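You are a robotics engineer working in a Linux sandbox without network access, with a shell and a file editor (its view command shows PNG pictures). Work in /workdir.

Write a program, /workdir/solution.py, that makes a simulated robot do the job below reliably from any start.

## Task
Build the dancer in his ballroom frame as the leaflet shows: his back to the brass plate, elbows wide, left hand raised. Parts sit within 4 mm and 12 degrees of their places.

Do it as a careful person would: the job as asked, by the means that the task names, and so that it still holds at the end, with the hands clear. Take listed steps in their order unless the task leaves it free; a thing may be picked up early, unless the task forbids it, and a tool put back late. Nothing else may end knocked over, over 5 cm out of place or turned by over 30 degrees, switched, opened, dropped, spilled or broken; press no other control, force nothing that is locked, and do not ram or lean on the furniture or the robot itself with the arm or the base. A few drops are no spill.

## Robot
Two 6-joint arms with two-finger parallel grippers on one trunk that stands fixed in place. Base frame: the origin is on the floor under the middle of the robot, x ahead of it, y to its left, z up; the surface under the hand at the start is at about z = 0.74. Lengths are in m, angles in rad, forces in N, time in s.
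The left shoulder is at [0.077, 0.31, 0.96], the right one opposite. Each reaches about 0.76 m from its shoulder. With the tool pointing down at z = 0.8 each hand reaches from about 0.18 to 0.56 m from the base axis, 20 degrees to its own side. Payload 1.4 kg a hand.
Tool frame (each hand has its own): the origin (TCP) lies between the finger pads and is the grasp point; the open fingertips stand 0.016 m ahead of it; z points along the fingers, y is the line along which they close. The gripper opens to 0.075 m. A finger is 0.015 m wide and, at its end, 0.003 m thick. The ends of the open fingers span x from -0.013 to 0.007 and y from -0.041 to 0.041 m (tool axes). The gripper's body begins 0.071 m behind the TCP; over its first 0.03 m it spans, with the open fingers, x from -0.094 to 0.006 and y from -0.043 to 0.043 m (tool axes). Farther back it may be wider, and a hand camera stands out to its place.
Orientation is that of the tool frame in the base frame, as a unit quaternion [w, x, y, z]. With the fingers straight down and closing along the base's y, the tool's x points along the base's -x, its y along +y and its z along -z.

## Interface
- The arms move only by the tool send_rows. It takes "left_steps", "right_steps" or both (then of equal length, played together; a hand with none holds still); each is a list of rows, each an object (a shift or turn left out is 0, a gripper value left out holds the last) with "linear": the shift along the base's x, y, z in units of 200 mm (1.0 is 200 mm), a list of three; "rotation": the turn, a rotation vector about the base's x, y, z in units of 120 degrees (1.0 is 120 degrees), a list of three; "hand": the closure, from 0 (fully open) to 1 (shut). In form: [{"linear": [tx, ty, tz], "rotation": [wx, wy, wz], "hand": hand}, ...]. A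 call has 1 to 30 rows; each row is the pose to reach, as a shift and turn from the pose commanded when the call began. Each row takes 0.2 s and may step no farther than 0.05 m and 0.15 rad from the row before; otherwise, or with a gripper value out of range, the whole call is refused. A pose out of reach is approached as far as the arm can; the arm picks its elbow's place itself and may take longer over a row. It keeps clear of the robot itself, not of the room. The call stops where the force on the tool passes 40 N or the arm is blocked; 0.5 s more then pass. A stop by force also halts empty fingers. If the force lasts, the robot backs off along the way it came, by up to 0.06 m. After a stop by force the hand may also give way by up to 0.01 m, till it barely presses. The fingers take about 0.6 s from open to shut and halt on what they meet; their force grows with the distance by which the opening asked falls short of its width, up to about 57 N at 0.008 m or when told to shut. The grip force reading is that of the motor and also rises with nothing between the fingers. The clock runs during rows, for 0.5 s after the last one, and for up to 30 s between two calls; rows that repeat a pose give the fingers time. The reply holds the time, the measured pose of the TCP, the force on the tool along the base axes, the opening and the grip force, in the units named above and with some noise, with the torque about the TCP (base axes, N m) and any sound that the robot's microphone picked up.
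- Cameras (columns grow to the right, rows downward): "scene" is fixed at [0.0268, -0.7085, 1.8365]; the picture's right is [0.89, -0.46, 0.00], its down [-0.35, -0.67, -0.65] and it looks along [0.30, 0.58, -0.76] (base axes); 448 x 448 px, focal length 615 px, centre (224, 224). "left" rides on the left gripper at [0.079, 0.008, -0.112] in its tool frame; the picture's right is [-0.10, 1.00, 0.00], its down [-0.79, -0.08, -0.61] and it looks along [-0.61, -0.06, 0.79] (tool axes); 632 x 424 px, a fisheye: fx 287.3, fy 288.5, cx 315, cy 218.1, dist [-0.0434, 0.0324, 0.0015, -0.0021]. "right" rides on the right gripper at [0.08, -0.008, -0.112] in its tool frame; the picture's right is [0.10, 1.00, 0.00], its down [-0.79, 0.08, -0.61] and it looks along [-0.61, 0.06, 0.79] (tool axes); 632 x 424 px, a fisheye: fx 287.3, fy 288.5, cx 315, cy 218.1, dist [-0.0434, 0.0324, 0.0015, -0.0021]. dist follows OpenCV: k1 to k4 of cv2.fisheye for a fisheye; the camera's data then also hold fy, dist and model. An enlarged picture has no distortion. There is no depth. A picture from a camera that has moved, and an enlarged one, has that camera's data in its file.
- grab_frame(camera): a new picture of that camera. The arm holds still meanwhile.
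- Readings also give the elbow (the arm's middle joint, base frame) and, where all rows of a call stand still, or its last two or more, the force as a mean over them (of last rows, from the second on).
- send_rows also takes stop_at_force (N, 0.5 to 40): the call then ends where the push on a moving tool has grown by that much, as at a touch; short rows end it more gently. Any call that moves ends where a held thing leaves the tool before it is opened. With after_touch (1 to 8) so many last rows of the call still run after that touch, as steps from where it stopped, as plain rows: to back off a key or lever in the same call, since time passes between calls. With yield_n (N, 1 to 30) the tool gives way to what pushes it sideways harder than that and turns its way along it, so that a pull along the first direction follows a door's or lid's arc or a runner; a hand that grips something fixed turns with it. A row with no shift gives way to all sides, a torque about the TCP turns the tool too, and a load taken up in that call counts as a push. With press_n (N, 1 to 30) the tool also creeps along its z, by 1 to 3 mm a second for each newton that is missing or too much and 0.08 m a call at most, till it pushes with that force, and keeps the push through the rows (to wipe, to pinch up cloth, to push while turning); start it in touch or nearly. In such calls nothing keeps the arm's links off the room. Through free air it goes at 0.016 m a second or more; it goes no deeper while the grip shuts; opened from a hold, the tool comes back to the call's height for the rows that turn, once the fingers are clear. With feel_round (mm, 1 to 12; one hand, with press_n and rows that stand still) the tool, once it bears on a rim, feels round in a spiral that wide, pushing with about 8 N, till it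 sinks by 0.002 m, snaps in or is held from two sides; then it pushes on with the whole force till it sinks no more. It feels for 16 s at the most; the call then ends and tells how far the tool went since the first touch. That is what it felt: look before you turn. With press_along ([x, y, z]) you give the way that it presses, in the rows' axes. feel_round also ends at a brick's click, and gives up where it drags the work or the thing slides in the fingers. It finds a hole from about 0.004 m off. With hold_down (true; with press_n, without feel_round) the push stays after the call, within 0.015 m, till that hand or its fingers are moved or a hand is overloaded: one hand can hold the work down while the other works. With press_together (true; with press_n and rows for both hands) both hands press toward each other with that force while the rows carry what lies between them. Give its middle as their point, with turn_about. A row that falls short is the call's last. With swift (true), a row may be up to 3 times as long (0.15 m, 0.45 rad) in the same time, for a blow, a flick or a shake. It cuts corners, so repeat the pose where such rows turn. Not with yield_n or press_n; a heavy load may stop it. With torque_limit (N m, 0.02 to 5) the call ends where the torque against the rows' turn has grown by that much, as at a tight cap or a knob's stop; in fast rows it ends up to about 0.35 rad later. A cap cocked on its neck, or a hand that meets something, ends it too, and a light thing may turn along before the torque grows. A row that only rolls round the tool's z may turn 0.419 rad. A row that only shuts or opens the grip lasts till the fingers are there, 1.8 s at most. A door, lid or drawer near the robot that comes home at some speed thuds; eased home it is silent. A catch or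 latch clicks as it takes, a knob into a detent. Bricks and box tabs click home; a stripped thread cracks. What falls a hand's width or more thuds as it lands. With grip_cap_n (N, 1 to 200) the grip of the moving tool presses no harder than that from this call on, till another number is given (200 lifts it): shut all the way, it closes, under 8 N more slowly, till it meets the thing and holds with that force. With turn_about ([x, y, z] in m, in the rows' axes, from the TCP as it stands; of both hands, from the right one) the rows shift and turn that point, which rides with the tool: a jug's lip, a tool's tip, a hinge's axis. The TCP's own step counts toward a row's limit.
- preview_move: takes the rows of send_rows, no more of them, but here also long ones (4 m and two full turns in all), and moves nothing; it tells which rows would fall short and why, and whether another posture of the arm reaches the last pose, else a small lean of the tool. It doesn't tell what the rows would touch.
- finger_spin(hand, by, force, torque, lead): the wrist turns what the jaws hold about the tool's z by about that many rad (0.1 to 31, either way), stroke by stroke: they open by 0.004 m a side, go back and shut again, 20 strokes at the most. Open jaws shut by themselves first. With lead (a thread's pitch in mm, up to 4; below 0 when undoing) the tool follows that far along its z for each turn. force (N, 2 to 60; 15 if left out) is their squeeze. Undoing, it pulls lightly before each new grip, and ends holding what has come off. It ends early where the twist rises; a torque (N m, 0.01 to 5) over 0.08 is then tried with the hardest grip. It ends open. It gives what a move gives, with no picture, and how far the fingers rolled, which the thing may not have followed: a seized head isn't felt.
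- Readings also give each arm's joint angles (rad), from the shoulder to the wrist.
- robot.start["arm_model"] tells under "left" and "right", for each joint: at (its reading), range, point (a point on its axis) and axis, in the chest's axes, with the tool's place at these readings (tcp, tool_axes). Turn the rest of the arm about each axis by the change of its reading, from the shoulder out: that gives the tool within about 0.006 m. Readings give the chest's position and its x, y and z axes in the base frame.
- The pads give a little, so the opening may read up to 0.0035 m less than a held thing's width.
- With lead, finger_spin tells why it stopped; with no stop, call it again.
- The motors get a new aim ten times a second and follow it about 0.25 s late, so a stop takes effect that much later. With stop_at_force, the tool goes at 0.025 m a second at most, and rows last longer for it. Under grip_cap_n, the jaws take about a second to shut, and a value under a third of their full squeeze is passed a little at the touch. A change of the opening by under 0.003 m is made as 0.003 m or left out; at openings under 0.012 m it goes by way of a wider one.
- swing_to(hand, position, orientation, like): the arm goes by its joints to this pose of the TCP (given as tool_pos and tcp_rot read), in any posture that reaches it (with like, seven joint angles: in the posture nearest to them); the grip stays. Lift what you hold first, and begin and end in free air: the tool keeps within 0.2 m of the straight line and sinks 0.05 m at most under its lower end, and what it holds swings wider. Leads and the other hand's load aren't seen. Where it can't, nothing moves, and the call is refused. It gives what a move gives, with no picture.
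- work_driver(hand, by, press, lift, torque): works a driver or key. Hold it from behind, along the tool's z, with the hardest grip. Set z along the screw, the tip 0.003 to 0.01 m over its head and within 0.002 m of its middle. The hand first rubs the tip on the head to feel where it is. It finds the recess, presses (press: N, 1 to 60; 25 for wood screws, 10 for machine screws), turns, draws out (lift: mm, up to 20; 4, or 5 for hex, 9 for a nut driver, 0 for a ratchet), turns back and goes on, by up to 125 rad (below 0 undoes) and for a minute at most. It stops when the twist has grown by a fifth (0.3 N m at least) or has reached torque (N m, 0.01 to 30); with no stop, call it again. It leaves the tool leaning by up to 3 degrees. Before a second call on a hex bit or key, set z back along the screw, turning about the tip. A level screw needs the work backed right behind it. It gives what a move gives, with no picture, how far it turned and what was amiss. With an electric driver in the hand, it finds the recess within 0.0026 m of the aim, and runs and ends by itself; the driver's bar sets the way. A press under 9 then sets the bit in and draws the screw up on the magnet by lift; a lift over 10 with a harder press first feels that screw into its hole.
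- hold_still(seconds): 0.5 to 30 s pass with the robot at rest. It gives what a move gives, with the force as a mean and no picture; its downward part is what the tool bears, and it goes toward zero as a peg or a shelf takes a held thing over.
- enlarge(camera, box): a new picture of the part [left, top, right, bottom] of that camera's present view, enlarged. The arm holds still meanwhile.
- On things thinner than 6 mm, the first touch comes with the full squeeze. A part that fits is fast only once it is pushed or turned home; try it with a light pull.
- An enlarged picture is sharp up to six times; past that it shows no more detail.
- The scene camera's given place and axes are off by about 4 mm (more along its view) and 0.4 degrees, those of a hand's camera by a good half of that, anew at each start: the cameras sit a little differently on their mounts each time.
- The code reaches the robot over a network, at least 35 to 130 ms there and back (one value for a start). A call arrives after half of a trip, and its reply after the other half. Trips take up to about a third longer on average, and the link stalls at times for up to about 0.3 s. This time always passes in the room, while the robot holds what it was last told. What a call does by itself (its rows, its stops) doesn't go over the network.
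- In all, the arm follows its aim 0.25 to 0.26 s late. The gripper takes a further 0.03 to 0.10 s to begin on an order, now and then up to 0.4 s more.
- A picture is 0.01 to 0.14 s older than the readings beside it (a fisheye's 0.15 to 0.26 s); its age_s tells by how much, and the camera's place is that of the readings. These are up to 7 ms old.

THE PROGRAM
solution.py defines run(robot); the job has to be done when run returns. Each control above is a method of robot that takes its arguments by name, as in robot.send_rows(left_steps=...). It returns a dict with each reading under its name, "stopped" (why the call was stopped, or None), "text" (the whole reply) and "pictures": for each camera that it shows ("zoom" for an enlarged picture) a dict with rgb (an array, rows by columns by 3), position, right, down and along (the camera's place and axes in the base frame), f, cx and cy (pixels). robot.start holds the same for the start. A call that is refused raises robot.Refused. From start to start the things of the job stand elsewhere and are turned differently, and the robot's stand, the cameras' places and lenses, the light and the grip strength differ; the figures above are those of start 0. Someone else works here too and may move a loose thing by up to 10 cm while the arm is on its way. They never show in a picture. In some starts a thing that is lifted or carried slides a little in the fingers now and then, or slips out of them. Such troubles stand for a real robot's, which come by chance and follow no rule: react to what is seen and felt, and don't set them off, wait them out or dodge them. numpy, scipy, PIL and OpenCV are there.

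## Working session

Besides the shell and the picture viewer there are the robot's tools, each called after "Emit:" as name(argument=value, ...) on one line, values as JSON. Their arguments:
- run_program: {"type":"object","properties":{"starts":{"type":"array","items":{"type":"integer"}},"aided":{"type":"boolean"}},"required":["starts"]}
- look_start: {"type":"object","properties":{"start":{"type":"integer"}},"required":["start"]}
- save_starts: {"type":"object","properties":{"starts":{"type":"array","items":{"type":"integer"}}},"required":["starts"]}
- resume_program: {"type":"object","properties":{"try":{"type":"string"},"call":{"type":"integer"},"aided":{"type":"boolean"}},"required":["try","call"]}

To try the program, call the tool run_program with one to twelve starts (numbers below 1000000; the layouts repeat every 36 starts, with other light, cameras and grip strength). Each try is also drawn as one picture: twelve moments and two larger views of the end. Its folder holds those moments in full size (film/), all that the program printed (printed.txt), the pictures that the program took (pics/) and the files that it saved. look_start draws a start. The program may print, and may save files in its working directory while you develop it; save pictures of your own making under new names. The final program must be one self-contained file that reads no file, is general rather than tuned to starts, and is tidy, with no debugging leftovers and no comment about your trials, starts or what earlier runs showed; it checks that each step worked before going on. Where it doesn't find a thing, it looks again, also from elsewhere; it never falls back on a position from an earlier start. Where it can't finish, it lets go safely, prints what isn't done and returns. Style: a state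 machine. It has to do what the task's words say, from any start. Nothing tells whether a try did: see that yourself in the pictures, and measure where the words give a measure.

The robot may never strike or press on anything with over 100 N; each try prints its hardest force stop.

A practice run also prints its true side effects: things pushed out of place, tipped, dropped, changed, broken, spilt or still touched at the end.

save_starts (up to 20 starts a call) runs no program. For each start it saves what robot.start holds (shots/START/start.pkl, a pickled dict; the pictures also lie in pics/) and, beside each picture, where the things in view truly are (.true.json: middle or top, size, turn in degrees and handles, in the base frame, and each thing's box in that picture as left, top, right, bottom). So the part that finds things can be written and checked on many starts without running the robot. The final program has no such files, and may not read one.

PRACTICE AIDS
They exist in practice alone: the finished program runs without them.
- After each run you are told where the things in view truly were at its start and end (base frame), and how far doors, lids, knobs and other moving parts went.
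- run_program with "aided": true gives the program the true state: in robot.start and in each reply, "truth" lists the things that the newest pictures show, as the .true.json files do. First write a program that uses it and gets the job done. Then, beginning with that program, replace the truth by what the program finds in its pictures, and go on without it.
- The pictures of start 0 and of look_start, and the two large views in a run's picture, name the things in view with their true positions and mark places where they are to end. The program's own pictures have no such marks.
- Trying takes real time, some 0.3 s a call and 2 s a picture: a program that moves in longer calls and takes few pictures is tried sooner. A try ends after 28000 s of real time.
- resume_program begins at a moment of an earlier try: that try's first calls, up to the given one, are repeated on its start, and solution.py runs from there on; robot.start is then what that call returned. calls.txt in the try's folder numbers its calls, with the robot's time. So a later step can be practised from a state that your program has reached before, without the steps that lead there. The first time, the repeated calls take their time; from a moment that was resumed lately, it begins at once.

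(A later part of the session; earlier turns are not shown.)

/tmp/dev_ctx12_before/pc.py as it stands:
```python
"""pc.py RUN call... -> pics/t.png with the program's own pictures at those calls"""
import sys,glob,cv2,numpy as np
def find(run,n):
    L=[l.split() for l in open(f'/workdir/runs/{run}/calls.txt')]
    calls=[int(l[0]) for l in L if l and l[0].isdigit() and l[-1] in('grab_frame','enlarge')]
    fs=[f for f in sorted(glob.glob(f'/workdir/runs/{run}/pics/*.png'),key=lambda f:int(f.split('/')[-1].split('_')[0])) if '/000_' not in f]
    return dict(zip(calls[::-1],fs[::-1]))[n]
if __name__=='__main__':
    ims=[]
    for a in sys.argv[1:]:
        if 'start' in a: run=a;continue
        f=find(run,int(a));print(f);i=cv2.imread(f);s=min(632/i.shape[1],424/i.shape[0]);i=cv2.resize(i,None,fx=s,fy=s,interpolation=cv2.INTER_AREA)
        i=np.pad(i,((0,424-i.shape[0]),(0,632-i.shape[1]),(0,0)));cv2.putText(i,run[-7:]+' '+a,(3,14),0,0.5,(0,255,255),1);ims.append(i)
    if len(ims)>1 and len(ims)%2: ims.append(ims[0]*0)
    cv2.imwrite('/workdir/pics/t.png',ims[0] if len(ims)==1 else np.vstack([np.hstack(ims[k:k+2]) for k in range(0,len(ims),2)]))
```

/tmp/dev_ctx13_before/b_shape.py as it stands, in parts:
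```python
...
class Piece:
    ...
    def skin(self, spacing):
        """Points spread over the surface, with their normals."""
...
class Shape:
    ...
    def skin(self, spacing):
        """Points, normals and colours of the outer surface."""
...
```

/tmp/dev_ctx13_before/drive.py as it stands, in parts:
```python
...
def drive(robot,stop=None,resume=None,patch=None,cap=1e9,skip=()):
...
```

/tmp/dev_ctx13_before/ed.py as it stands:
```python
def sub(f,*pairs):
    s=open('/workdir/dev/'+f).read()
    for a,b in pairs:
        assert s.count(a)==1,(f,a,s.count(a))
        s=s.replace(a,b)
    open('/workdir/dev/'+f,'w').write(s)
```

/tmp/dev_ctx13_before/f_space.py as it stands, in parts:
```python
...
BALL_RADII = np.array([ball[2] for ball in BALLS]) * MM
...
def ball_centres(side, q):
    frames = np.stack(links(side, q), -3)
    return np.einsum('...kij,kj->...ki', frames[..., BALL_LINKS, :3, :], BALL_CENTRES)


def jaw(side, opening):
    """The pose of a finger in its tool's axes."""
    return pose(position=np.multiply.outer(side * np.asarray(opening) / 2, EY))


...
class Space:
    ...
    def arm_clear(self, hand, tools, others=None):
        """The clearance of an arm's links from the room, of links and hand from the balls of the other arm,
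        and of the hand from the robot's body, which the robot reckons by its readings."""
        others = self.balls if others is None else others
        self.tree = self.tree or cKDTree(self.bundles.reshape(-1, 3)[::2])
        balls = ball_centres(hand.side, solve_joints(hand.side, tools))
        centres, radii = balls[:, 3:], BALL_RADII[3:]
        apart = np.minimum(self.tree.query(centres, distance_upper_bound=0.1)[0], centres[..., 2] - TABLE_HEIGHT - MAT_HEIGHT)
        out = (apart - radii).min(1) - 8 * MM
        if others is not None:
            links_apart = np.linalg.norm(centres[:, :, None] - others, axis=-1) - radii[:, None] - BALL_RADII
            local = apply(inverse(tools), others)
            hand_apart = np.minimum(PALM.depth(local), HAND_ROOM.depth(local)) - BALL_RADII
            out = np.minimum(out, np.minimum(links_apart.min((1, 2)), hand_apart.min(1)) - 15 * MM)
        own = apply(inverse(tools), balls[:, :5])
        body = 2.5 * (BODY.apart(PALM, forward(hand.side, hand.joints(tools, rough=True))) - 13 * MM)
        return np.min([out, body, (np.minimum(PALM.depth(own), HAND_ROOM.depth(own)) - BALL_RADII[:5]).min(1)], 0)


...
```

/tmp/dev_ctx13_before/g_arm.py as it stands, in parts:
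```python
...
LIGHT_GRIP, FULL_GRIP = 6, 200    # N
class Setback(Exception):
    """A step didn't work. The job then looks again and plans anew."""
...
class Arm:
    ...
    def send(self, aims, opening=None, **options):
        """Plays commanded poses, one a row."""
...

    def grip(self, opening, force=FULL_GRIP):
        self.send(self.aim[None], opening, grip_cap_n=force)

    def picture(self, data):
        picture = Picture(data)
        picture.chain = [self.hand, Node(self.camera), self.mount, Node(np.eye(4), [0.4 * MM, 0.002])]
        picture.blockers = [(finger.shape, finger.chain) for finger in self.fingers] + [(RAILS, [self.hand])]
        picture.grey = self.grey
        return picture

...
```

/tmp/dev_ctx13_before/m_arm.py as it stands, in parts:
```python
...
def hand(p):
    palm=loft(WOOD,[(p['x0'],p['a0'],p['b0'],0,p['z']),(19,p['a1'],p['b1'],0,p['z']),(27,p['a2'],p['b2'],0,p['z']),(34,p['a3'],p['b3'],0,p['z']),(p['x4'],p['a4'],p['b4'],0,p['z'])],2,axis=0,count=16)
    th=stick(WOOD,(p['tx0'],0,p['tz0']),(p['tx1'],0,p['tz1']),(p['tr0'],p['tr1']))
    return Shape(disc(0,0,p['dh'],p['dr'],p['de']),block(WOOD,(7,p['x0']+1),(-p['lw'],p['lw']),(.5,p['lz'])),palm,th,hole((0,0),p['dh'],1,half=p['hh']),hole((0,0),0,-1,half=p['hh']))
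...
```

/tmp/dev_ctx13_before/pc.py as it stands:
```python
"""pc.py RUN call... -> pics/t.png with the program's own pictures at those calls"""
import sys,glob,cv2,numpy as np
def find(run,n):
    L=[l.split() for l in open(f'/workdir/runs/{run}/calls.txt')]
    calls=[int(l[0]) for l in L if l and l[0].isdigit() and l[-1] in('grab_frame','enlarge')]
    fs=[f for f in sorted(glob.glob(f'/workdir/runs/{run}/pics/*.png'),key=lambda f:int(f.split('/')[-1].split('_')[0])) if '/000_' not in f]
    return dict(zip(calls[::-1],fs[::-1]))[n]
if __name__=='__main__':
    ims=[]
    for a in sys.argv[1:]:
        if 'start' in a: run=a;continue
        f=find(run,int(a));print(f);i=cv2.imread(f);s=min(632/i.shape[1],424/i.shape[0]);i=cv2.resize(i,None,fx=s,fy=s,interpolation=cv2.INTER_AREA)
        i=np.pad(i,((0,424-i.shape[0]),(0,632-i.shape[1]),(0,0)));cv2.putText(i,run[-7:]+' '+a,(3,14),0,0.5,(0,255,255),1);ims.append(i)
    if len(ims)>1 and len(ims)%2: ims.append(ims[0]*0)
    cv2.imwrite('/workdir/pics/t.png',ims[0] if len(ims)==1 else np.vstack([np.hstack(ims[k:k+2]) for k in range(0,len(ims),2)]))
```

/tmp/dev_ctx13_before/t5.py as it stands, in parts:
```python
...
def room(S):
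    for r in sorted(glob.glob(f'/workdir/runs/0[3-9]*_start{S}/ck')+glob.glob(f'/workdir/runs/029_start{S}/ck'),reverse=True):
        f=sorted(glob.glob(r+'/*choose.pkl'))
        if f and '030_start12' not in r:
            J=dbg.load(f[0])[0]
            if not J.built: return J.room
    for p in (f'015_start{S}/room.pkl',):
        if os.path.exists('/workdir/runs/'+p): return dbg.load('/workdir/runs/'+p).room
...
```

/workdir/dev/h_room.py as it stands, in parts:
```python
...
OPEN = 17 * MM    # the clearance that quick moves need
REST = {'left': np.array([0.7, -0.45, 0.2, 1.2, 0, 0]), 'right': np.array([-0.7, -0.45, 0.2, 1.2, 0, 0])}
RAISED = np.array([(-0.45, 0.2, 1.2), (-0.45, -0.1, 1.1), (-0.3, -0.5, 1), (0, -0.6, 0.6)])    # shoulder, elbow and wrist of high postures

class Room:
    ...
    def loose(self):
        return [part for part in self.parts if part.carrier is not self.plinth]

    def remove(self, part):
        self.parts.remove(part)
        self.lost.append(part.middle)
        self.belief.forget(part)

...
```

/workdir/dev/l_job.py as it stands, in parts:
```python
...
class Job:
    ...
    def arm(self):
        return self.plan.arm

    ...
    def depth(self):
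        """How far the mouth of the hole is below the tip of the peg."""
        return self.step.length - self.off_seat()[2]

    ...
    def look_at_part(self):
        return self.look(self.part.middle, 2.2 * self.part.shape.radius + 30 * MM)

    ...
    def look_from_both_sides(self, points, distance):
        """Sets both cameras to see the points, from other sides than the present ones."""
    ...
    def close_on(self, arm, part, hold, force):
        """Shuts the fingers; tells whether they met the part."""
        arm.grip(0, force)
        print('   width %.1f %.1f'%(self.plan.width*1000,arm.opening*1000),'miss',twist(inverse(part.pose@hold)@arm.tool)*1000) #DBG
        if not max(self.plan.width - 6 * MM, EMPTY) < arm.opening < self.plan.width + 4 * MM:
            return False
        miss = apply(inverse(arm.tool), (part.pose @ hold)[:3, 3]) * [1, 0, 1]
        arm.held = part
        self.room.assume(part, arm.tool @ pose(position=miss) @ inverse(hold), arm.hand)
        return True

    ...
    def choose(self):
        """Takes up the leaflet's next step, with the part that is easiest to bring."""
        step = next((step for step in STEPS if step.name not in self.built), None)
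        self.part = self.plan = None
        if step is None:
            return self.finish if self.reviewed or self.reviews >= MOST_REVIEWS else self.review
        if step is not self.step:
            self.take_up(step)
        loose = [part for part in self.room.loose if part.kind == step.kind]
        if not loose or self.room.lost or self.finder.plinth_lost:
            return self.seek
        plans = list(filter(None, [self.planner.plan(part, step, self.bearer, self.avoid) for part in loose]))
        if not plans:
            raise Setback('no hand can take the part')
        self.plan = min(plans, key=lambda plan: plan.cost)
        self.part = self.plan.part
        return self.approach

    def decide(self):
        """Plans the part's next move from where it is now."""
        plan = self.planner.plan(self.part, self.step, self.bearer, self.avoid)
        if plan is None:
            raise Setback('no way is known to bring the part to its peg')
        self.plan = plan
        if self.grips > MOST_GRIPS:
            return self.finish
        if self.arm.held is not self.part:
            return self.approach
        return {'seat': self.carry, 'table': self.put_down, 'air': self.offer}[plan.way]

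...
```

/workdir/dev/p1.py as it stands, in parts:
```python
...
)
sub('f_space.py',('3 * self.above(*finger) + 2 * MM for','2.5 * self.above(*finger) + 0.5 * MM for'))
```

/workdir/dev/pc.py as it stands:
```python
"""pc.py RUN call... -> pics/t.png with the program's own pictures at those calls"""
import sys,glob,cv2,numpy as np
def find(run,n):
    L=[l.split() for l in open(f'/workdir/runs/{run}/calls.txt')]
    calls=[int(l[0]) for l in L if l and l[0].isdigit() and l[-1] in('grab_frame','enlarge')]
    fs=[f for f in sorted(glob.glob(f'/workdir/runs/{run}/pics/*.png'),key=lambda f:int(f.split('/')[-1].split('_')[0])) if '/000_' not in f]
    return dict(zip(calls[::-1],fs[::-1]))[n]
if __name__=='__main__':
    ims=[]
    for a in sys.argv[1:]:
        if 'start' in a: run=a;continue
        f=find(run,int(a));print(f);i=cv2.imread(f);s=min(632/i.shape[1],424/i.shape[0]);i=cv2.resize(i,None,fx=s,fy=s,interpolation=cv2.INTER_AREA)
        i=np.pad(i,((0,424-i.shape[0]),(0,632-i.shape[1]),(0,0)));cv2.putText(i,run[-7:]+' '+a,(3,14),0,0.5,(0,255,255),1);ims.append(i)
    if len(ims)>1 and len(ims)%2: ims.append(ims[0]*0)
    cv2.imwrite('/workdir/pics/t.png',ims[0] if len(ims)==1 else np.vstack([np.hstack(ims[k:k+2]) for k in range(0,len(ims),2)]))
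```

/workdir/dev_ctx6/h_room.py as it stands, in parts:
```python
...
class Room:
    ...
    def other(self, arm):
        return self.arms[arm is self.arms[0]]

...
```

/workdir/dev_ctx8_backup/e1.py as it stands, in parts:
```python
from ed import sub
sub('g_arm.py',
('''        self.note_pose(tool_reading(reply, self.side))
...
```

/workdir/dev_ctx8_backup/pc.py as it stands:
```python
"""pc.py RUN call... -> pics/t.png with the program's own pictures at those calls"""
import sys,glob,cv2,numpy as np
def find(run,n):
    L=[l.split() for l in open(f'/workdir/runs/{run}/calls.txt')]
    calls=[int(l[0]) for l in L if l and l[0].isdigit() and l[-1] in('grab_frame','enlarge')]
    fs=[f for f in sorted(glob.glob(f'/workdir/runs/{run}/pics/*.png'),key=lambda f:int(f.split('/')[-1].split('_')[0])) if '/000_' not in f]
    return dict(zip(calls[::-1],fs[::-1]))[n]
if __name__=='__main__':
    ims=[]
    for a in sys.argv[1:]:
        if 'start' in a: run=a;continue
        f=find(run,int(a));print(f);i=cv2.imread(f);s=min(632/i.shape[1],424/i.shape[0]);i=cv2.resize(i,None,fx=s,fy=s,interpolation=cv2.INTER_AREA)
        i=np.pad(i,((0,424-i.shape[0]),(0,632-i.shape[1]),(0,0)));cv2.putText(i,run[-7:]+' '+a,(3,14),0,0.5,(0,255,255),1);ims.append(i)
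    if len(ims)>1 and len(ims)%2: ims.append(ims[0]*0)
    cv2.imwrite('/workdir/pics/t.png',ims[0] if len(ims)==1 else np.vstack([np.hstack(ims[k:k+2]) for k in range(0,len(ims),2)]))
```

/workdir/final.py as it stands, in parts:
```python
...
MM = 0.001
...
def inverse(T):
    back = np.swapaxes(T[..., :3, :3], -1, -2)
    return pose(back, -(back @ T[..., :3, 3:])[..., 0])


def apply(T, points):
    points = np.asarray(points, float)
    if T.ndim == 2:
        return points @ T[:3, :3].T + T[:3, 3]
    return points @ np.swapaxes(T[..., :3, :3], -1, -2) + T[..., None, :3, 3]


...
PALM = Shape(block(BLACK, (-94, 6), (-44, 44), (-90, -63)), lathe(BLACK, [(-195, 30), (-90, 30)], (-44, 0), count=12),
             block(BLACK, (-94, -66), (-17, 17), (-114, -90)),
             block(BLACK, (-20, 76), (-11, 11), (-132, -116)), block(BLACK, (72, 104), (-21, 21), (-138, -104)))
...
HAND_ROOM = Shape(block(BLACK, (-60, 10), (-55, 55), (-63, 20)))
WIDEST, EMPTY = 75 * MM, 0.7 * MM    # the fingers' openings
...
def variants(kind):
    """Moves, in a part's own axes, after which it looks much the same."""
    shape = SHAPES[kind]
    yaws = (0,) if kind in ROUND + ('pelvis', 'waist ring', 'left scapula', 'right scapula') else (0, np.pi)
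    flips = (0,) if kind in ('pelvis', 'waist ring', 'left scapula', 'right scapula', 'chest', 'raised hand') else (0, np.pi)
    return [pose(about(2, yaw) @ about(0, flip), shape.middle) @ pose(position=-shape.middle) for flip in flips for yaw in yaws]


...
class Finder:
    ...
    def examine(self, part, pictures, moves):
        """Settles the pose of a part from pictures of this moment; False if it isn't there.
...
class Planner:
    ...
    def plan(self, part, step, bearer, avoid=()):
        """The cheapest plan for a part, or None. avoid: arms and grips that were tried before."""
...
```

View /workdir/pics/t.png

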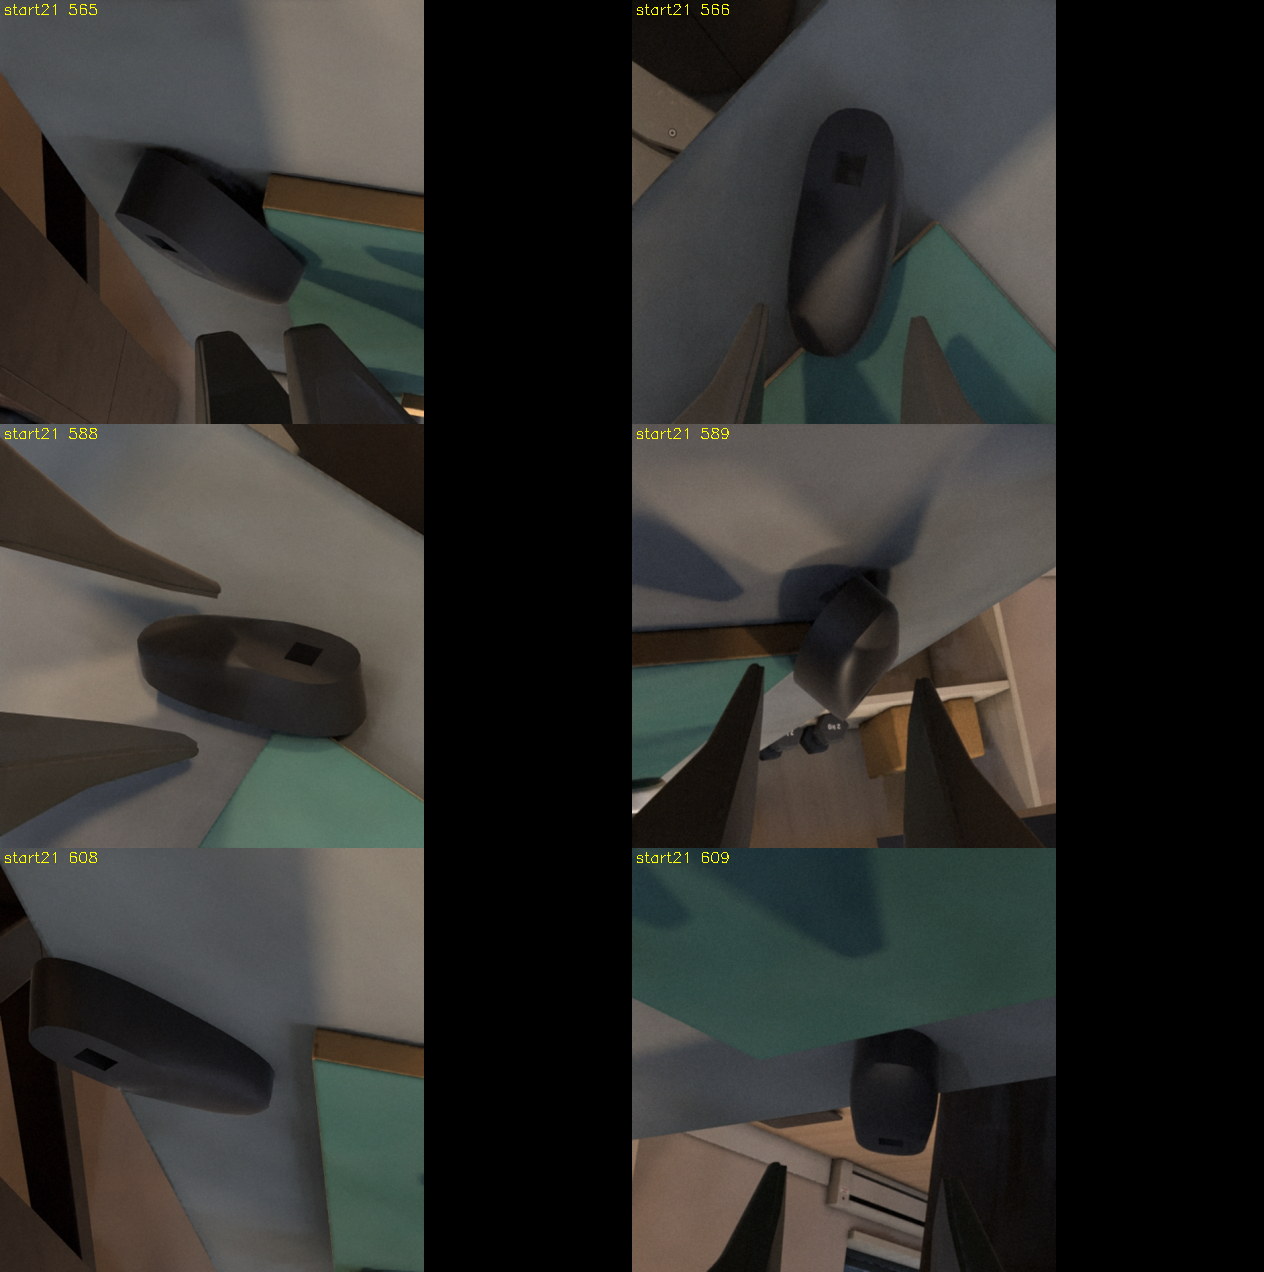

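```bash
cd /workdir && python dev/pc.py 038_start24 229 230 245 246 249 250; python - <<'EOF'
for s,a,b in ((18,820,1500),(21,1300,1750)):
    L=[l.split() for l in open(f'runs/038_start{s}/calls.txt')]
    d=[(l[0],l[3][:4],float(l[1])-float(p[1])) for p,l in zip(L,L[1:])]
    print(s,[d[i][0] for i in range(3,len(d)-1) if d[i][1]==d[i+1][1]=='send' and d[i][2]<1.7 and d[i+1][2]<1.7 and d[i-1][1]=='send'])
EOF
```

```text
/workdir/runs/038_start24/pics/262_zoom.png
/workdir/runs/038_start24/pics/263_zoom.png
/workdir/runs/038_start24/pics/280_zoom.png
/workdir/runs/038_start24/pics/281_zoom.png
/workdir/runs/038_start24/pics/284_zoom.png
/workdir/runs/038_start24/pics/285_zoom.png
18 ['312', '834', '854', '947', '1247', '1897']
21 ['336', '569', '594', '853', '1112', '1446', '2134', '2160', '2238']
```

View /workdir/pics/t.png

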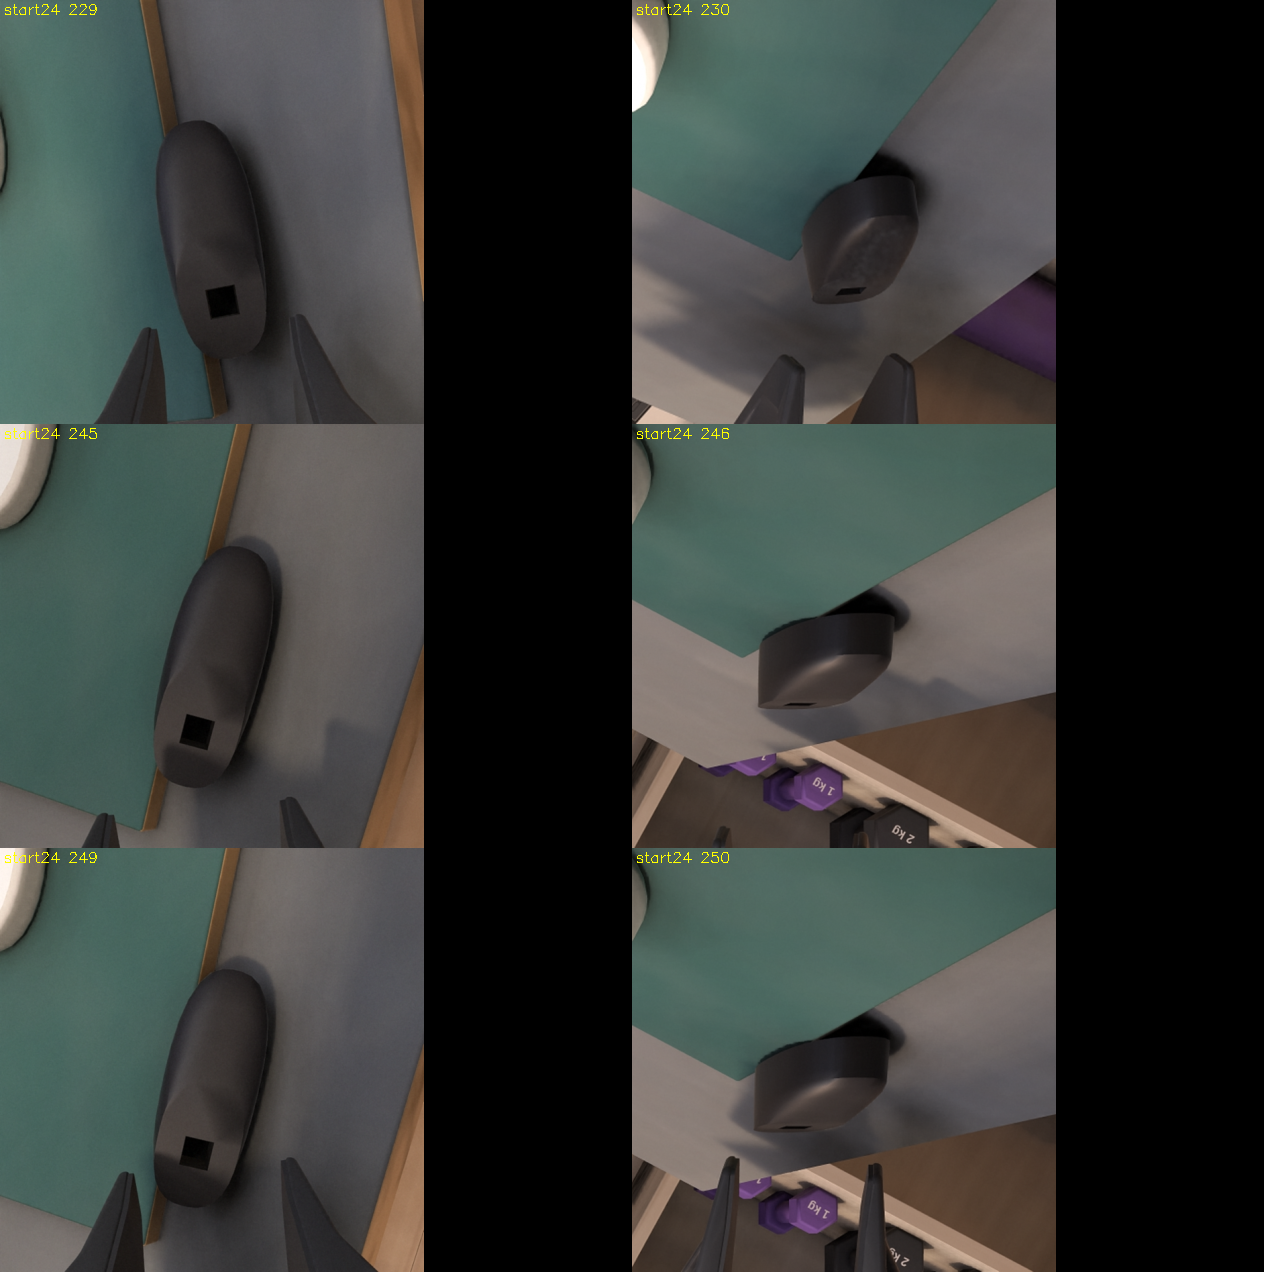

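```bash
cd /workdir && python - <<'EOF'
for s,a,b in ((18,790,960),(21,1425,1470)):
    L=[l.split() for l in open(f'runs/038_start{s}/calls.txt')]
    out=[];prev=0
    for l in L[a:b]:
        t=float(l[1]);k=l[3][:4]
        if k=='send': out.append(f'S{t-prev:.1f}')
        elif k=='enla': out.append(f'e{l[0]}')
        elif k=='grab': out.append('g')
        prev=t
    print(s,' '.join(out))
EOF
```

```text
18 e791 S1.9 g S2.2 g S3.8 g e801 S2.2 g S2.5 g S2.2 g S2.5 g S3.2 g e817 S12.8 S3.7 S5.7 g S3.4 S4.2 g e827 e828 S4.0 e831 e832 S4.1 S1.4 S1.3 S4.0 S5.2 S4.1 S2.3 S3.6 g S3.7 S4.5 g e847 e848 S4.3 e851 e852 S4.0 S1.2 S1.3 S4.0 S4.3 S3.5 S2.2 S3.5 g S3.6 S4.9 g e867 e868 S3.2 S3.6 S3.4 g S3.7 S5.0 g e878 e879 S3.8 S3.2 S6.4 S4.8 S5.0 g S6.0 g e890 e891 S5.1 S5.8 S2.9 g e897 e898 e899 S4.4 g e903 e904 e905 e906 S4.4 g e910 e911 S2.6 g e915 e916 S3.0 g e920 S2.2 g S2.6 g S2.3 g S11.3 S3.2 S6.2 g S3.6 S3.3 g e939 e940 S4.2 e943 e944 S4.1 S3.2 S1.2 S1.2 S4.2 S3.5 S5.5 S2.8 S2.1 S4.3 g S3.5 S4.5 g
21 S2357.5 e1428 e1429 S5.3 S1.8 S5.0 g S3.5 S5.1 g e1439 e1440 S4.2 e1443 e1444 S4.1 S1.2 S1.1 S4.2 S2.9 S6.9 S0.8 S2.2 S3.9 g S3.5 S7.2 S0.7 g e1461 e1462 S4.7 S6.9 S0.8 S3.9 g e1469 e1470
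```

```bash
cd /workdir && python dev/pc.py 038_start18 831 832 851 852 943 944 038_start21 1443 1444 && python -c "
import cv2,numpy as np
i=cv2.imread('/workdir/pics/t.png');c=[i[r*424:(r+1)*424,k*632:k*632+424] for r in range(4) for k in range(2)]
cv2.imwrite('/workdir/pics/t.png',cv2.resize(np.vstack([np.hstack(c[:4]),np.hstack(c[4:])]),None,fx=.8,fy=.8,interpolation=cv2.INTER_AREA))"
```

```text
/workdir/runs/038_start18/pics/891_zoom.png
/workdir/runs/038_start18/pics/892_zoom.png
/workdir/runs/038_start18/pics/912_zoom.png
/workdir/runs/038_start18/pics/913_zoom.png
/workdir/runs/038_start18/pics/1006_zoom.png
/workdir/runs/038_start18/pics/1007_zoom.png
/workdir/runs/038_start21/pics/1510_zoom.png
/workdir/runs/038_start21/pics/1511_zoom.png
```

View /workdir/pics/t.png

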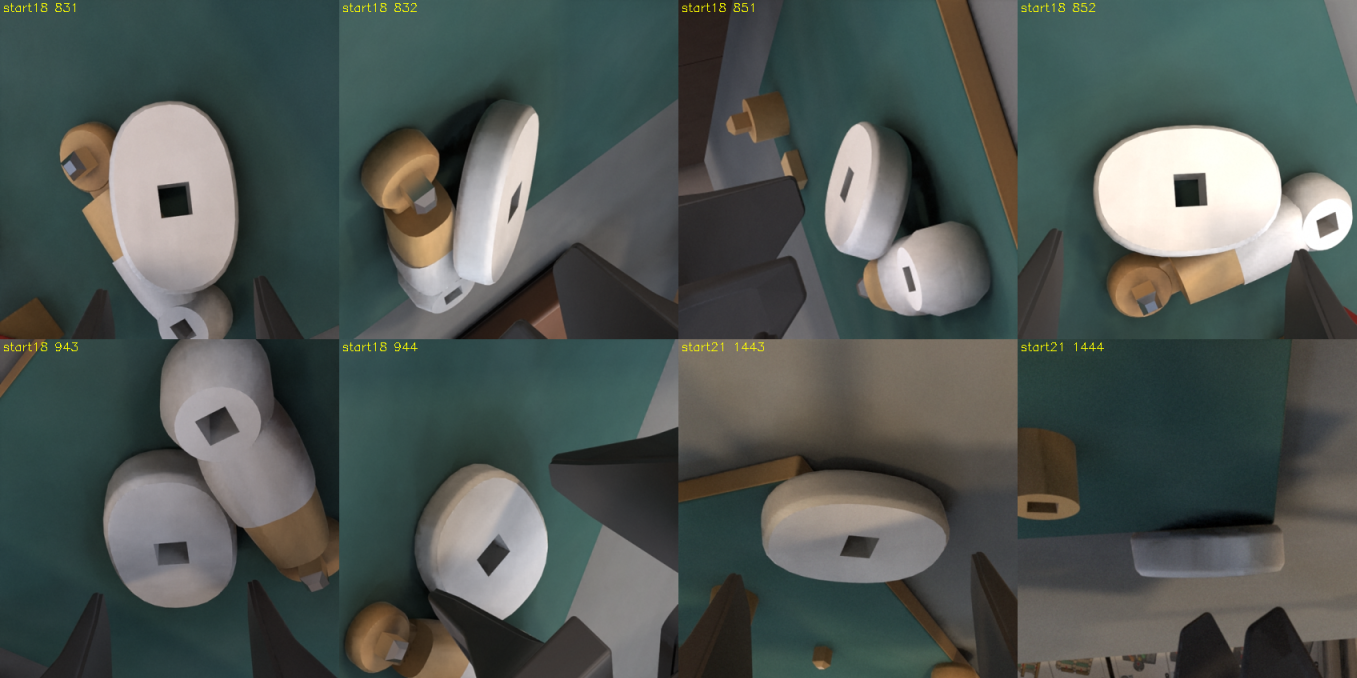

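```bash
cp -r /workdir/dev /tmp/dev_ctx14_before; cd /workdir/dev && python - <<'EOF'
from ed import sub
sub('g_arm.py',("""    def grip(self, opening, force=FULL_GRIP):
        self.send(self.aim[None], opening, grip_cap_n=force)
""","""    def grip(self, opening, force=FULL_GRIP):
        \"\"\"Moves the fingers. A part that slips from the other hand cuts the call short; empty fingers then go on.\"\"\"
        try:
            self.send(self.aim[None], opening, grip_cap_n=force)
        except Setback:
            if self.held:
                raise
            self.send(self.aim[None], opening, grip_cap_n=force)
"""))
sub('h_room.py',("""REST = {'left': np.array([0.7, -0.45, 0.2, 1.2, 0, 0]), 'right': np.array([-0.7, -0.45, 0.2, 1.2, 0, 0])}
""",""))
sub('f_space.py',("""def jaw(side, opening):""","""REST = {'left': np.array([0.7, -0.45, 0.2, 1.2, 0, 0]), 'right': np.array([-0.7, -0.45, 0.2, 1.2, 0, 0])}    # joint angles
OTHER_AT_REST = {side: ball_centres(other, REST[other]) for side, other in (('left', 'right'), ('right', 'left'))}


def jaw(side, opening):"""),
("""of links and hand from the balls of the other arm,
        and of the hand from the robot's body, which the robot reckons by its readings.\"\"\"
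        others = self.balls if others is None else others
""","""of links and hand from the balls of the other arm (at rest,
        unless they are given), and of the hand from the robot's body, which the robot reckons by its readings.\"\"\"
        others = self.balls if others is None else others
        others, margin = (OTHER_AT_REST[hand.side], 25 * MM) if others is None else (others, 15 * MM)
"""),
("""        if others is not None:
            links_apart = np.linalg.norm(centres[:, :, None] - others, axis=-1) - radii[:, None] - BALL_RADII
            local = apply(inverse(tools), others)
            hand_apart = np.minimum(PALM.depth(local), HAND_ROOM.depth(local)) - BALL_RADII
            out = np.minimum(out, np.minimum(links_apart.min((1, 2)), hand_apart.min(1)) - 15 * MM)
""","""        links_apart = np.linalg.norm(centres[:, :, None] - others, axis=-1) - radii[:, None] - BALL_RADII
        local = apply(inverse(tools), others)
        hand_apart = np.minimum(PALM.depth(local), HAND_ROOM.depth(local)) - BALL_RADII
        out = np.minimum(out, np.minimum(links_apart.min((1, 2)), hand_apart.min(1)) - margin)
"""))
sub('l_job.py',("""        if not max(self.plan.width - 6 * MM, EMPTY) < arm.opening < self.plan.width + 4 * MM:
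            return False
""","""        snatched = arm.other.held is part and arm.other.opening < EMPTY
        if arm.opening < EMPTY or not (snatched or -6 * MM < arm.opening - self.plan.width < 4 * MM):
            return False
"""),
("""        if not plans:
            raise Setback('no hand can take the part')
""","""        if not plans:
            self.part = loose[self.setbacks % len(loose)]
            return self.inspect
"""),
("""    def decide(self):""","""    def inspect(self):
        \"\"\"Looks closely at a part that no hand can take as it seems to lie, and forgets it if it isn't there.\"\"\"
        part = self.part
        self.look_from_both_sides(apply(part.pose, part.shape.skin(part.shape.radius / 2)[0]), 0.24)
        if not self.finder.examine(part, self.look_at_part(), variants(part.kind)) or self.setbacks % 5 == 4:
            self.part = self.room.remove(part)
        raise Setback('no hand could take the part')

    def decide(self):"""))
EOF
grep -n "def depth" -A14 b_shape.py; cat dbg.py | head -60; cat t5.py | head -30
```

```text
32:    def depth(self, points):
33-        """How far points lie outside the piece (negative inside)."""
34-        return (points @ self.planes[:, :3].T + self.planes[:, 3]).max(-1)
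35-
36-    def hides(self, points, eye):
37-        """Whether the piece lies between each point and the eye."""
38-        room = -(points @ self.planes[:, :3].T + self.planes[:, 3] + 0.35 * MM)
39-        rate = (eye - points) @ self.planes[:, :3].T
40-        with np.errstate(divide='ignore', invalid='ignore'):
41-            t = room / rate
42-        return np.where(rate < 0, t, 0).max(1).clip(0) < np.where(rate >= 0, t, 1).min(1).clip(max=1)
43-
44-    def skin(self, spacing):
45-        """Points spread over the surface, with their normals."""
46-        rings = np.concatenate([self.rings[:1] * 0 + self.rings[0].mean(0), self.rings,
--
91:    def depth(self, points):
92-        return np.min([piece.depth(points) for piece in self.pieces], 0)
93-
94-    def distance(self, points):
95-        """Like depth, but read from a grid that ends 30 mm around the shape."""
96-        if self.field is None:
97-            cell = max(self.radius / 50, 1.3 * MM)
98-            low, high = self.points.min(0) - 30 * MM, self.points.max(0) + 30 * MM
99-            axes = [np.arange(a, b + cell, cell, np.float32) for a, b in zip(low, high)]
100-            layers = np.stack(np.meshgrid(*axes, indexing='ij'), -1)
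101-            self.field = cell, low, np.array([self.depth(layer) for layer in layers], np.float32)
102-        cell, low, values = self.field
103-        index = ((points - low) / cell + 0.5).astype(np.int32)
104-        flat = np.ravel_multi_index(np.moveaxis(index, -1, 0), values.shape, 'clip')
105-        return values.ravel()[flat]
"""dev harness: call counting, checkpoints"""
import pickle,io,time,os,sys,resource
import numpy as np
from b_shape import Shape
def registry():
    R={}
    for mod in list(sys.modules.values()):
        if getattr(mod,'__file__',None) and '/workdir/dev/' in mod.__file__ and os.path.basename(mod.__file__)[1]=='_':
            for k,v in vars(mod).items():
                if isinstance(v,Shape): R[k]=v
                elif isinstance(v,(list,dict)) and k.isupper():
                    for kk,vv in (v.items() if isinstance(v,dict) else enumerate(v)):
                        if isinstance(vv,Shape): R[f'{k}/{kk}']=vv
    return R
class Spy:
    def __init__(s,robot,first=0):
        s.robot=robot;s.start=robot.start;s.Refused=robot.Refused;s.n=first;s.last=robot.start;s.t0=time.time();s.clock=0
    def __getattr__(s,name):
        f=getattr(s.robot,name)
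        def call(**k):
            r=f(**k);s.n+=1;s.last=r;s.clock=r.get('clock',s.clock)
            if not isinstance(s.robot,Replay):
                with open('replies.pkl','ab') as out: pickle.dump((s.n,name,{**r,'pictures':{c:{**p,'rgb':None} for c,p in r.get('pictures',{}).items()}}),out)
            if r.get('stopped') or 'short' in r.get('text',''): print('   !!',s.n,name,r.get('stopped'),[l for l in r['text'].split('\n') if 'short' in l])
            for l in r.get('text','').split('\n'):
                if 'sound' in l.lower() or 'heard' in l.lower(): print('   !!',s.n,l)
            return r
        return call
    def stamp(s): return f"[{s.n} t={s.clock:.0f} real={time.time()-s.t0:.0f} cpu={time.process_time():.0f} mem={resource.getrusage(0).ru_maxrss//1024}]"
class Diverged(Exception): pass
class Replay:
    """serves the recorded replies of a run from call n+1 on"""
    class Refused(Exception): pass
    def __init__(s,run,n=0):
        s.run,s.n,s.replies=run,n,{}
        with open(f'/workdir/runs/{run}/replies.pkl','rb') as f:
            while f.peek(1):
                k,name,r=pickle.load(f);s.replies[k]=name,r
        p=f'/workdir/runs/{run}/start.pkl';s.start=pickle.load(open(p,'rb')) if os.path.exists(p) else None
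    def __getattr__(s,name):
        def call(**k):
            import pc,cv2
            s.n+=1
            if s.n not in s.replies or s.replies[s.n][0]!=name: raise Diverged((s.n,name))
            r=s.replies[s.n][1]
            if name in('grab_frame','enlarge'): r={**r,'pictures':{c:{**p,'rgb':cv2.imread(pc.find(s.run,s.n))[...,::-1]} for c,p in r['pictures'].items()}}
            return r
        return call
def dump(obj,path):
    ids={id(v):k for k,v in registry().items()}
    class P(pickle.Pickler):
        def persistent_id(s,o):
            if isinstance(o,Spy): return 'ROBOT'
            if isinstance(o,Shape): return ids.get(id(o))
    with open(path,'wb') as f: P(f).dump(obj)
def load(path,robot=None):
    R=registry()
    class U(pickle.Unpickler):
        def persistent_load(s,k): return robot if k=='ROBOT' else R[k]
    return U(open(path,'rb')).load()
import os,glob,sys,time
os.environ['OMP_NUM_THREADS']=os.environ['OPENBLAS_NUM_THREADS']='1'
from l_job import *
import dbg
np.set_printoptions(precision=2,suppress=True,linewidth=200)
def lean(T): return np.degrees(np.arccos(-T[2,2]))
def setq(arm,q): arm.hand.q=q;arm.hand.T=arm.hand.true(q)
def room(S):
    for r in sorted(glob.glob(f'/workdir/runs/0[3-9]*_start{S}/ck')+glob.glob(f'/workdir/runs/029_start{S}/ck'),reverse=True):
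        f=sorted(glob.glob(r+'/*choose.pkl'))
        if f and '030_start12' not in r:
            J=dbg.load(f[0])[0]
            if not J.built: return J.room
    for p in (f'015_start{S}/room.pkl',):
        if os.path.exists('/workdir/runs/'+p): return dbg.load('/workdir/runs/'+p).room
def simulate(R,only=None,noise=1,seed=0):
    P=Planner(R);built={'plinth':R.plinth};loose=list(R.parts);n=0;T0=time.time();rng=np.random.default_rng(seed)
    R.arms[0].other,R.arms[1].other=R.arms[::-1]
    for step in STEPS:
        o='';t=time.time();part=None;avoid=[];bad=False
        for a in R.arms: setq(a,REST[a.side]);a.held=None
        if not [p for p in loose if p.kind==step.kind]: print('  MISSING',step.name);R.parts.append(R.add(step.kind,SHAPES[step.kind],built[step.bearer].pose@step.seat,PLAY));built[step.name]=R.parts[-1];continue
        for hop in range(14 if not only or any(k in step.name for k in only) else 0):
            plans=[P.plan(p,step,built[step.bearer],avoid) for p in ([part] if part else loose) if p.kind==step.kind];plans=[p for p in plans if p]
            if not plans:
                o+=' NONE '+str([(p.middle,p.pose[2,:3]) for p in ([part] if part else loose) if p.kind==step.kind]);bad=True;break
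            pl=min(plans,key=lambda p:p.cost);part=pl.part;arm=pl.arm
            if arm.held is not part:
                n+=1;o+=f' [{arm.side[0]} {pl.way[0]}{pl.cost:.1f} w{pl.width*1000:.0f} l{lean(part.pose@pl.hold):.0f}';avoid.append((arm,pl.hold))
                T=part.pose if arm.other.held else shifted(part.pose,LIFT*EZ)
```

```bash
cd /workdir && cat > solution.py <<'EOF'
import os
os.environ['OMP_NUM_THREADS']=os.environ['OPENBLAS_NUM_THREADS']='1'
import sys;sys.path.insert(0,'/workdir/dev')
import drive
def run(robot):
    drive.drive(robot,stop=lambda J,name:name=='choose')
EOF
sed -n 30,60p dev/t5.py
```

```text
                T=part.pose if arm.other.held else shifted(part.pose,LIFT*EZ)
                setq(arm,arm.hand.joints(T@pl.hold));setq(arm.other,REST[arm.other.side]);arm.opening=pl.width-.001;arm.held=part;arm.other.held=None
                part.put(T@pl.hold@untwist(rng.normal(size=6)*noise*[.001,0,.001,.015,.03,.015])@inverse(pl.hold),arm.hand)
            elif pl.way=='table':
                part.put(pl.goal,R.table);o+=f'>table{pl.cost:.1f} up{pl.goal[2,:3].round(1)}]';arm.held=None;setq(arm,REST[arm.side])
            elif pl.way=='air':
                setq(arm,arm.hand.joints(pl.goal@pl.hold));avoid.append((arm,pl.hold));o+=f'>air{pl.cost:.1f}]'
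            else: o+=f'>seat{pl.cost:.1f} l{lean(built[step.bearer].pose@pl.goal@pl.hold):.0f} r{pl.release*1000:.0f}]';break
        else:
            if o: o+=' LOOP';bad=True
        part=part or [p for p in loose if p.kind==step.kind][0]
        part.put(built[step.bearer].pose@step.seat,R.plinth);built[step.name]=part;loose.remove(part)
        if bad or o.count(' [')>2 or (only and o) or time.time()-t>40: print(f'  {step.name:17s}{time.time()-t:3.0f}s',o,flush=True)
    print('  transfers',n,'time %.0f'%(time.time()-T0),flush=True)
if __name__=='__main__':
    only=[a for a in sys.argv[1:] if not a.isdigit()]
    for S in [int(a) for a in sys.argv[1:] if a.isdigit()]:
        R=room(S)
        if R is None: print('no room',S);continue
        print('start',S,R.plinth.pose[:2,3],'yaw %.0f'%np.degrees(twist(R.plinth.pose)[5]));simulate(R,only)
```

Emit:
run_program(starts=[23,18], aided=true)

```text
start 23: the program ran to its end; ended at 151 s after 156 calls; force stops 0; side effects: none; picture: runs/040_start23/film.png
truly, at the start (base frame, m): figure plinth middle [0.489, 0.152, 0.822], turned 163.0 degrees; toy shoe middle [0.337, 0.431, 0.755], turned -176.0 degrees; toy shoe middle [0.348, -0.014, 0.755], turned 28.0 degrees; pelvis block middle [0.641, 0.463, 0.782], turned -128.0 degrees; chest block middle [0.695, 0.001, 0.761], turned -79.0 degrees; waist ring middle [0.557, 0.426, 0.753], turned -81.0 degrees; waist ring middle [0.595, -0.127, 0.753], turned -166.0 degrees; left scapula middle [0.548, 0.283, 0.758], turned -114.0 degrees; right scapula middle [0.569, -0.012, 0.754], turned -86.0 degrees; upper arm middle [0.476, 0.281, 0.749], turned 23.0 degrees; upper arm middle [0.444, -0.022, 0.757], turned 56.0 degrees; raised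 forearm middle [0.427, 0.583, 0.749], turned 25.0 degrees; level forearm middle [0.383, -0.098, 0.757], turned -154.0 degrees; raised hand middle [0.41, 0.501, 0.766], turned -67.0 degrees; level hand middle [0.429, -0.21, 0.751], turned 145.0 degrees; neck ring middle [0.347, 0.57, 0.745], turned -179.0 degrees
truly, at the end (base frame, m): figure plinth middle [0.422, 0.171, 0.822], turned 163.0 degrees; toy shoe middle [0.337, 0.431, 0.755], turned -176.0 degrees; toy shoe middle [0.348, -0.014, 0.755], turned 28.0 degrees; pelvis block middle [0.641, 0.463, 0.782], turned -128.0 degrees; chest block middle [0.695, 0.001, 0.761], turned -79.0 degrees; waist ring middle [0.557, 0.426, 0.753], turned -81.0 degrees; waist ring middle [0.595, -0.127, 0.753], turned -166.0 degrees; left scapula middle [0.548, 0.283, 0.758], turned -114.0 degrees; right scapula middle [0.569, -0.012, 0.754], turned -86.0 degrees; upper arm middle [0.476, 0.281, 0.749], turned 23.0 degrees; upper arm middle [0.444, -0.022, 0.757], turned 56.0 degrees; raised forearm middle [0.427, 0.583, 0.749], turned 25.0 degrees; level forearm middle [0.383, -0.098, 0.757], turned -154.0 degrees; raised hand middle [0.41, 0.501, 0.766], turned -67.0 degrees; level hand middle [0.429, -0.21, 0.751], turned 145.0 degrees; neck ring middle [0.347, 0.57, 0.745], turned -179.0 degrees

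start 18: the program ran to its end; ended at 152 s after 155 calls; force stops 0; side effects: none; picture: runs/040_start18/film.png
truly, at the start (base frame, m): figure plinth middle [0.274, 0.137, 0.822], turned 96.0 degrees; toy shoe middle [0.208, 0.345, 0.755], turned 174.0 degrees; toy shoe middle [0.216, 0.009, 0.747], turned -85.0 degrees; pelvis block middle [0.452, 0.303, 0.785], turned 135.0 degrees; chest block middle [0.451, -0.059, 0.795], turned -7.0 degrees; waist ring middle [0.225, 0.508, 0.75], turned 131.0 degrees; waist ring middle [0.18, -0.129, 0.752], turned 30.0 degrees; left scapula middle [0.357, 0.328, 0.775], turned -90.0 degrees; right scapula middle [0.357, -0.068, 0.775], turned -90.0 degrees; upper arm middle [0.272, 0.29, 0.757], turned -56.0 degrees; upper arm middle [0.288, -0.077, 0.757], turned -90.0 degrees; raised forearm middle [0.401, 0.41, 0.777], turned -39.0 degrees; level forearm middle [0.329, -0.268, 0.749], turned 78.0 degrees; raised hand middle [0.307, 0.358, 0.766], turned 35.0 degrees; level hand middle [0.398, -0.241, 0.752], turned -73.0 degrees; neck ring middle [0.359, 0.528, 0.745], turned -106.0 degrees
truly, at the end (base frame, m): figure plinth middle [0.274, 0.137, 0.822], turned 96.0 degrees; toy shoe middle [0.208, 0.345, 0.755], turned 174.0 degrees; toy shoe middle [0.216, 0.009, 0.747], turned -85.0 degrees; pelvis block middle [0.452, 0.303, 0.785], turned 135.0 degrees; chest block middle [0.451, -0.059, 0.795], turned -7.0 degrees; waist ring middle [0.225, 0.508, 0.75], turned 131.0 degrees; waist ring middle [0.18, -0.129, 0.752], turned 30.0 degrees; left scapula middle [0.357, 0.328, 0.775], turned -90.0 degrees; right scapula middle [0.357, -0.068, 0.775], turned -90.0 degrees;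 upper arm middle [0.272, 0.29, 0.757], turned -56.0 degrees; upper arm middle [0.288, -0.077, 0.757], turned -90.0 degrees; raised forearm middle [0.401, 0.41, 0.777], turned -39.0 degrees; level forearm middle [0.329, -0.268, 0.749], turned 78.0 degrees; raised hand middle [0.307, 0.358, 0.766], turned 35.0 degrees; level hand middle [0.398, -0.241, 0.752], turned -73.0 degrees; neck ring middle [0.359, 0.528, 0.745], turned -106.0 degrees
```

```bash
cd /workdir && cp final.py solution.py; grep -v "^   anchor" runs/040_start23/log.txt | tail -24; cd dev; (timeout 560 python t5.py 23 > /tmp/o23.txt 2>&1 & timeout 560 python t5.py 18 > /tmp/o18.txt 2>&1; wait); cat /tmp/o23.txt /tmp/o18.txt
```

```text
    hole facing 0.85 scale 2828 sure 0.81 yaw -0.6
    hole facing 0.91 scale 2963 sure 0.85 yaw -0.1
    hole facing 0.85 scale 2646 sure 0.87 yaw -0.1
   found shin attempt 0 share 0.81 [ 535.7 -205.7  769.5]
    hole facing 0.91 scale 3034 sure 0.82 yaw 0.8
    hole facing 0.76 scale 2385 sure 0.81 yaw 0.6
    hole facing 0.75 scale 2595 sure 0.52 yaw 2.2
    hole facing 0.91 scale 3034 sure 0.81 yaw -0.2
    hole facing 0.76 scale 2385 sure 0.81 yaw -0.3
    hole facing 0.75 scale 2594 sure 0.52 yaw 1.2
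   found shin attempt 0 share 0.90 [462.2 602.1 768.8]
    hole facing 0.93 scale 2502 sure 0.79 yaw -1.2
    hole facing 0.77 scale 2117 sure 0.76 yaw -0.8
    hole facing 0.90 scale 2604 sure 0.83 yaw -0.3
    hole facing 0.81 scale 2031 sure 0.75 yaw 0.1
    hole facing 0.93 scale 2502 sure 0.79 yaw -0.6
    hole facing 0.77 scale 2117 sure 0.76 yaw -0.2
    hole facing 0.90 scale 2604 sure 0.83 yaw 0.3
    hole facing 0.81 scale 2031 sure 0.75 yaw 0.7
   found neck ring attempt 0 share 0.95 [346.4 571.  745.1]
   found raised hand attempt 0 share 0.75 [410.7 501.5 768.6]
   found shoe attempt 1 share 0.82 [337.5 432.5 755.8]
[156 t=150 real=314 cpu=65 mem=343] CHOOSE left shoe 
[156 t=150 real=314 cpu=65 mem=343] END
start 23 [0.42 0.17] yaw 163
  left scapula      11s  [l a10.6 w19 l45>air10.3] [r a8.1 w4 l46>air5.1] [l s3.1 w36 l70>seat0.7 l30 r15]
  transfers 28 time 147
start 18 [0.27 0.14] yaw 96
  left thigh        60s  [l s0.1 w27 l15>seat0.1 l15 r2]
  transfers 26 time 206
```

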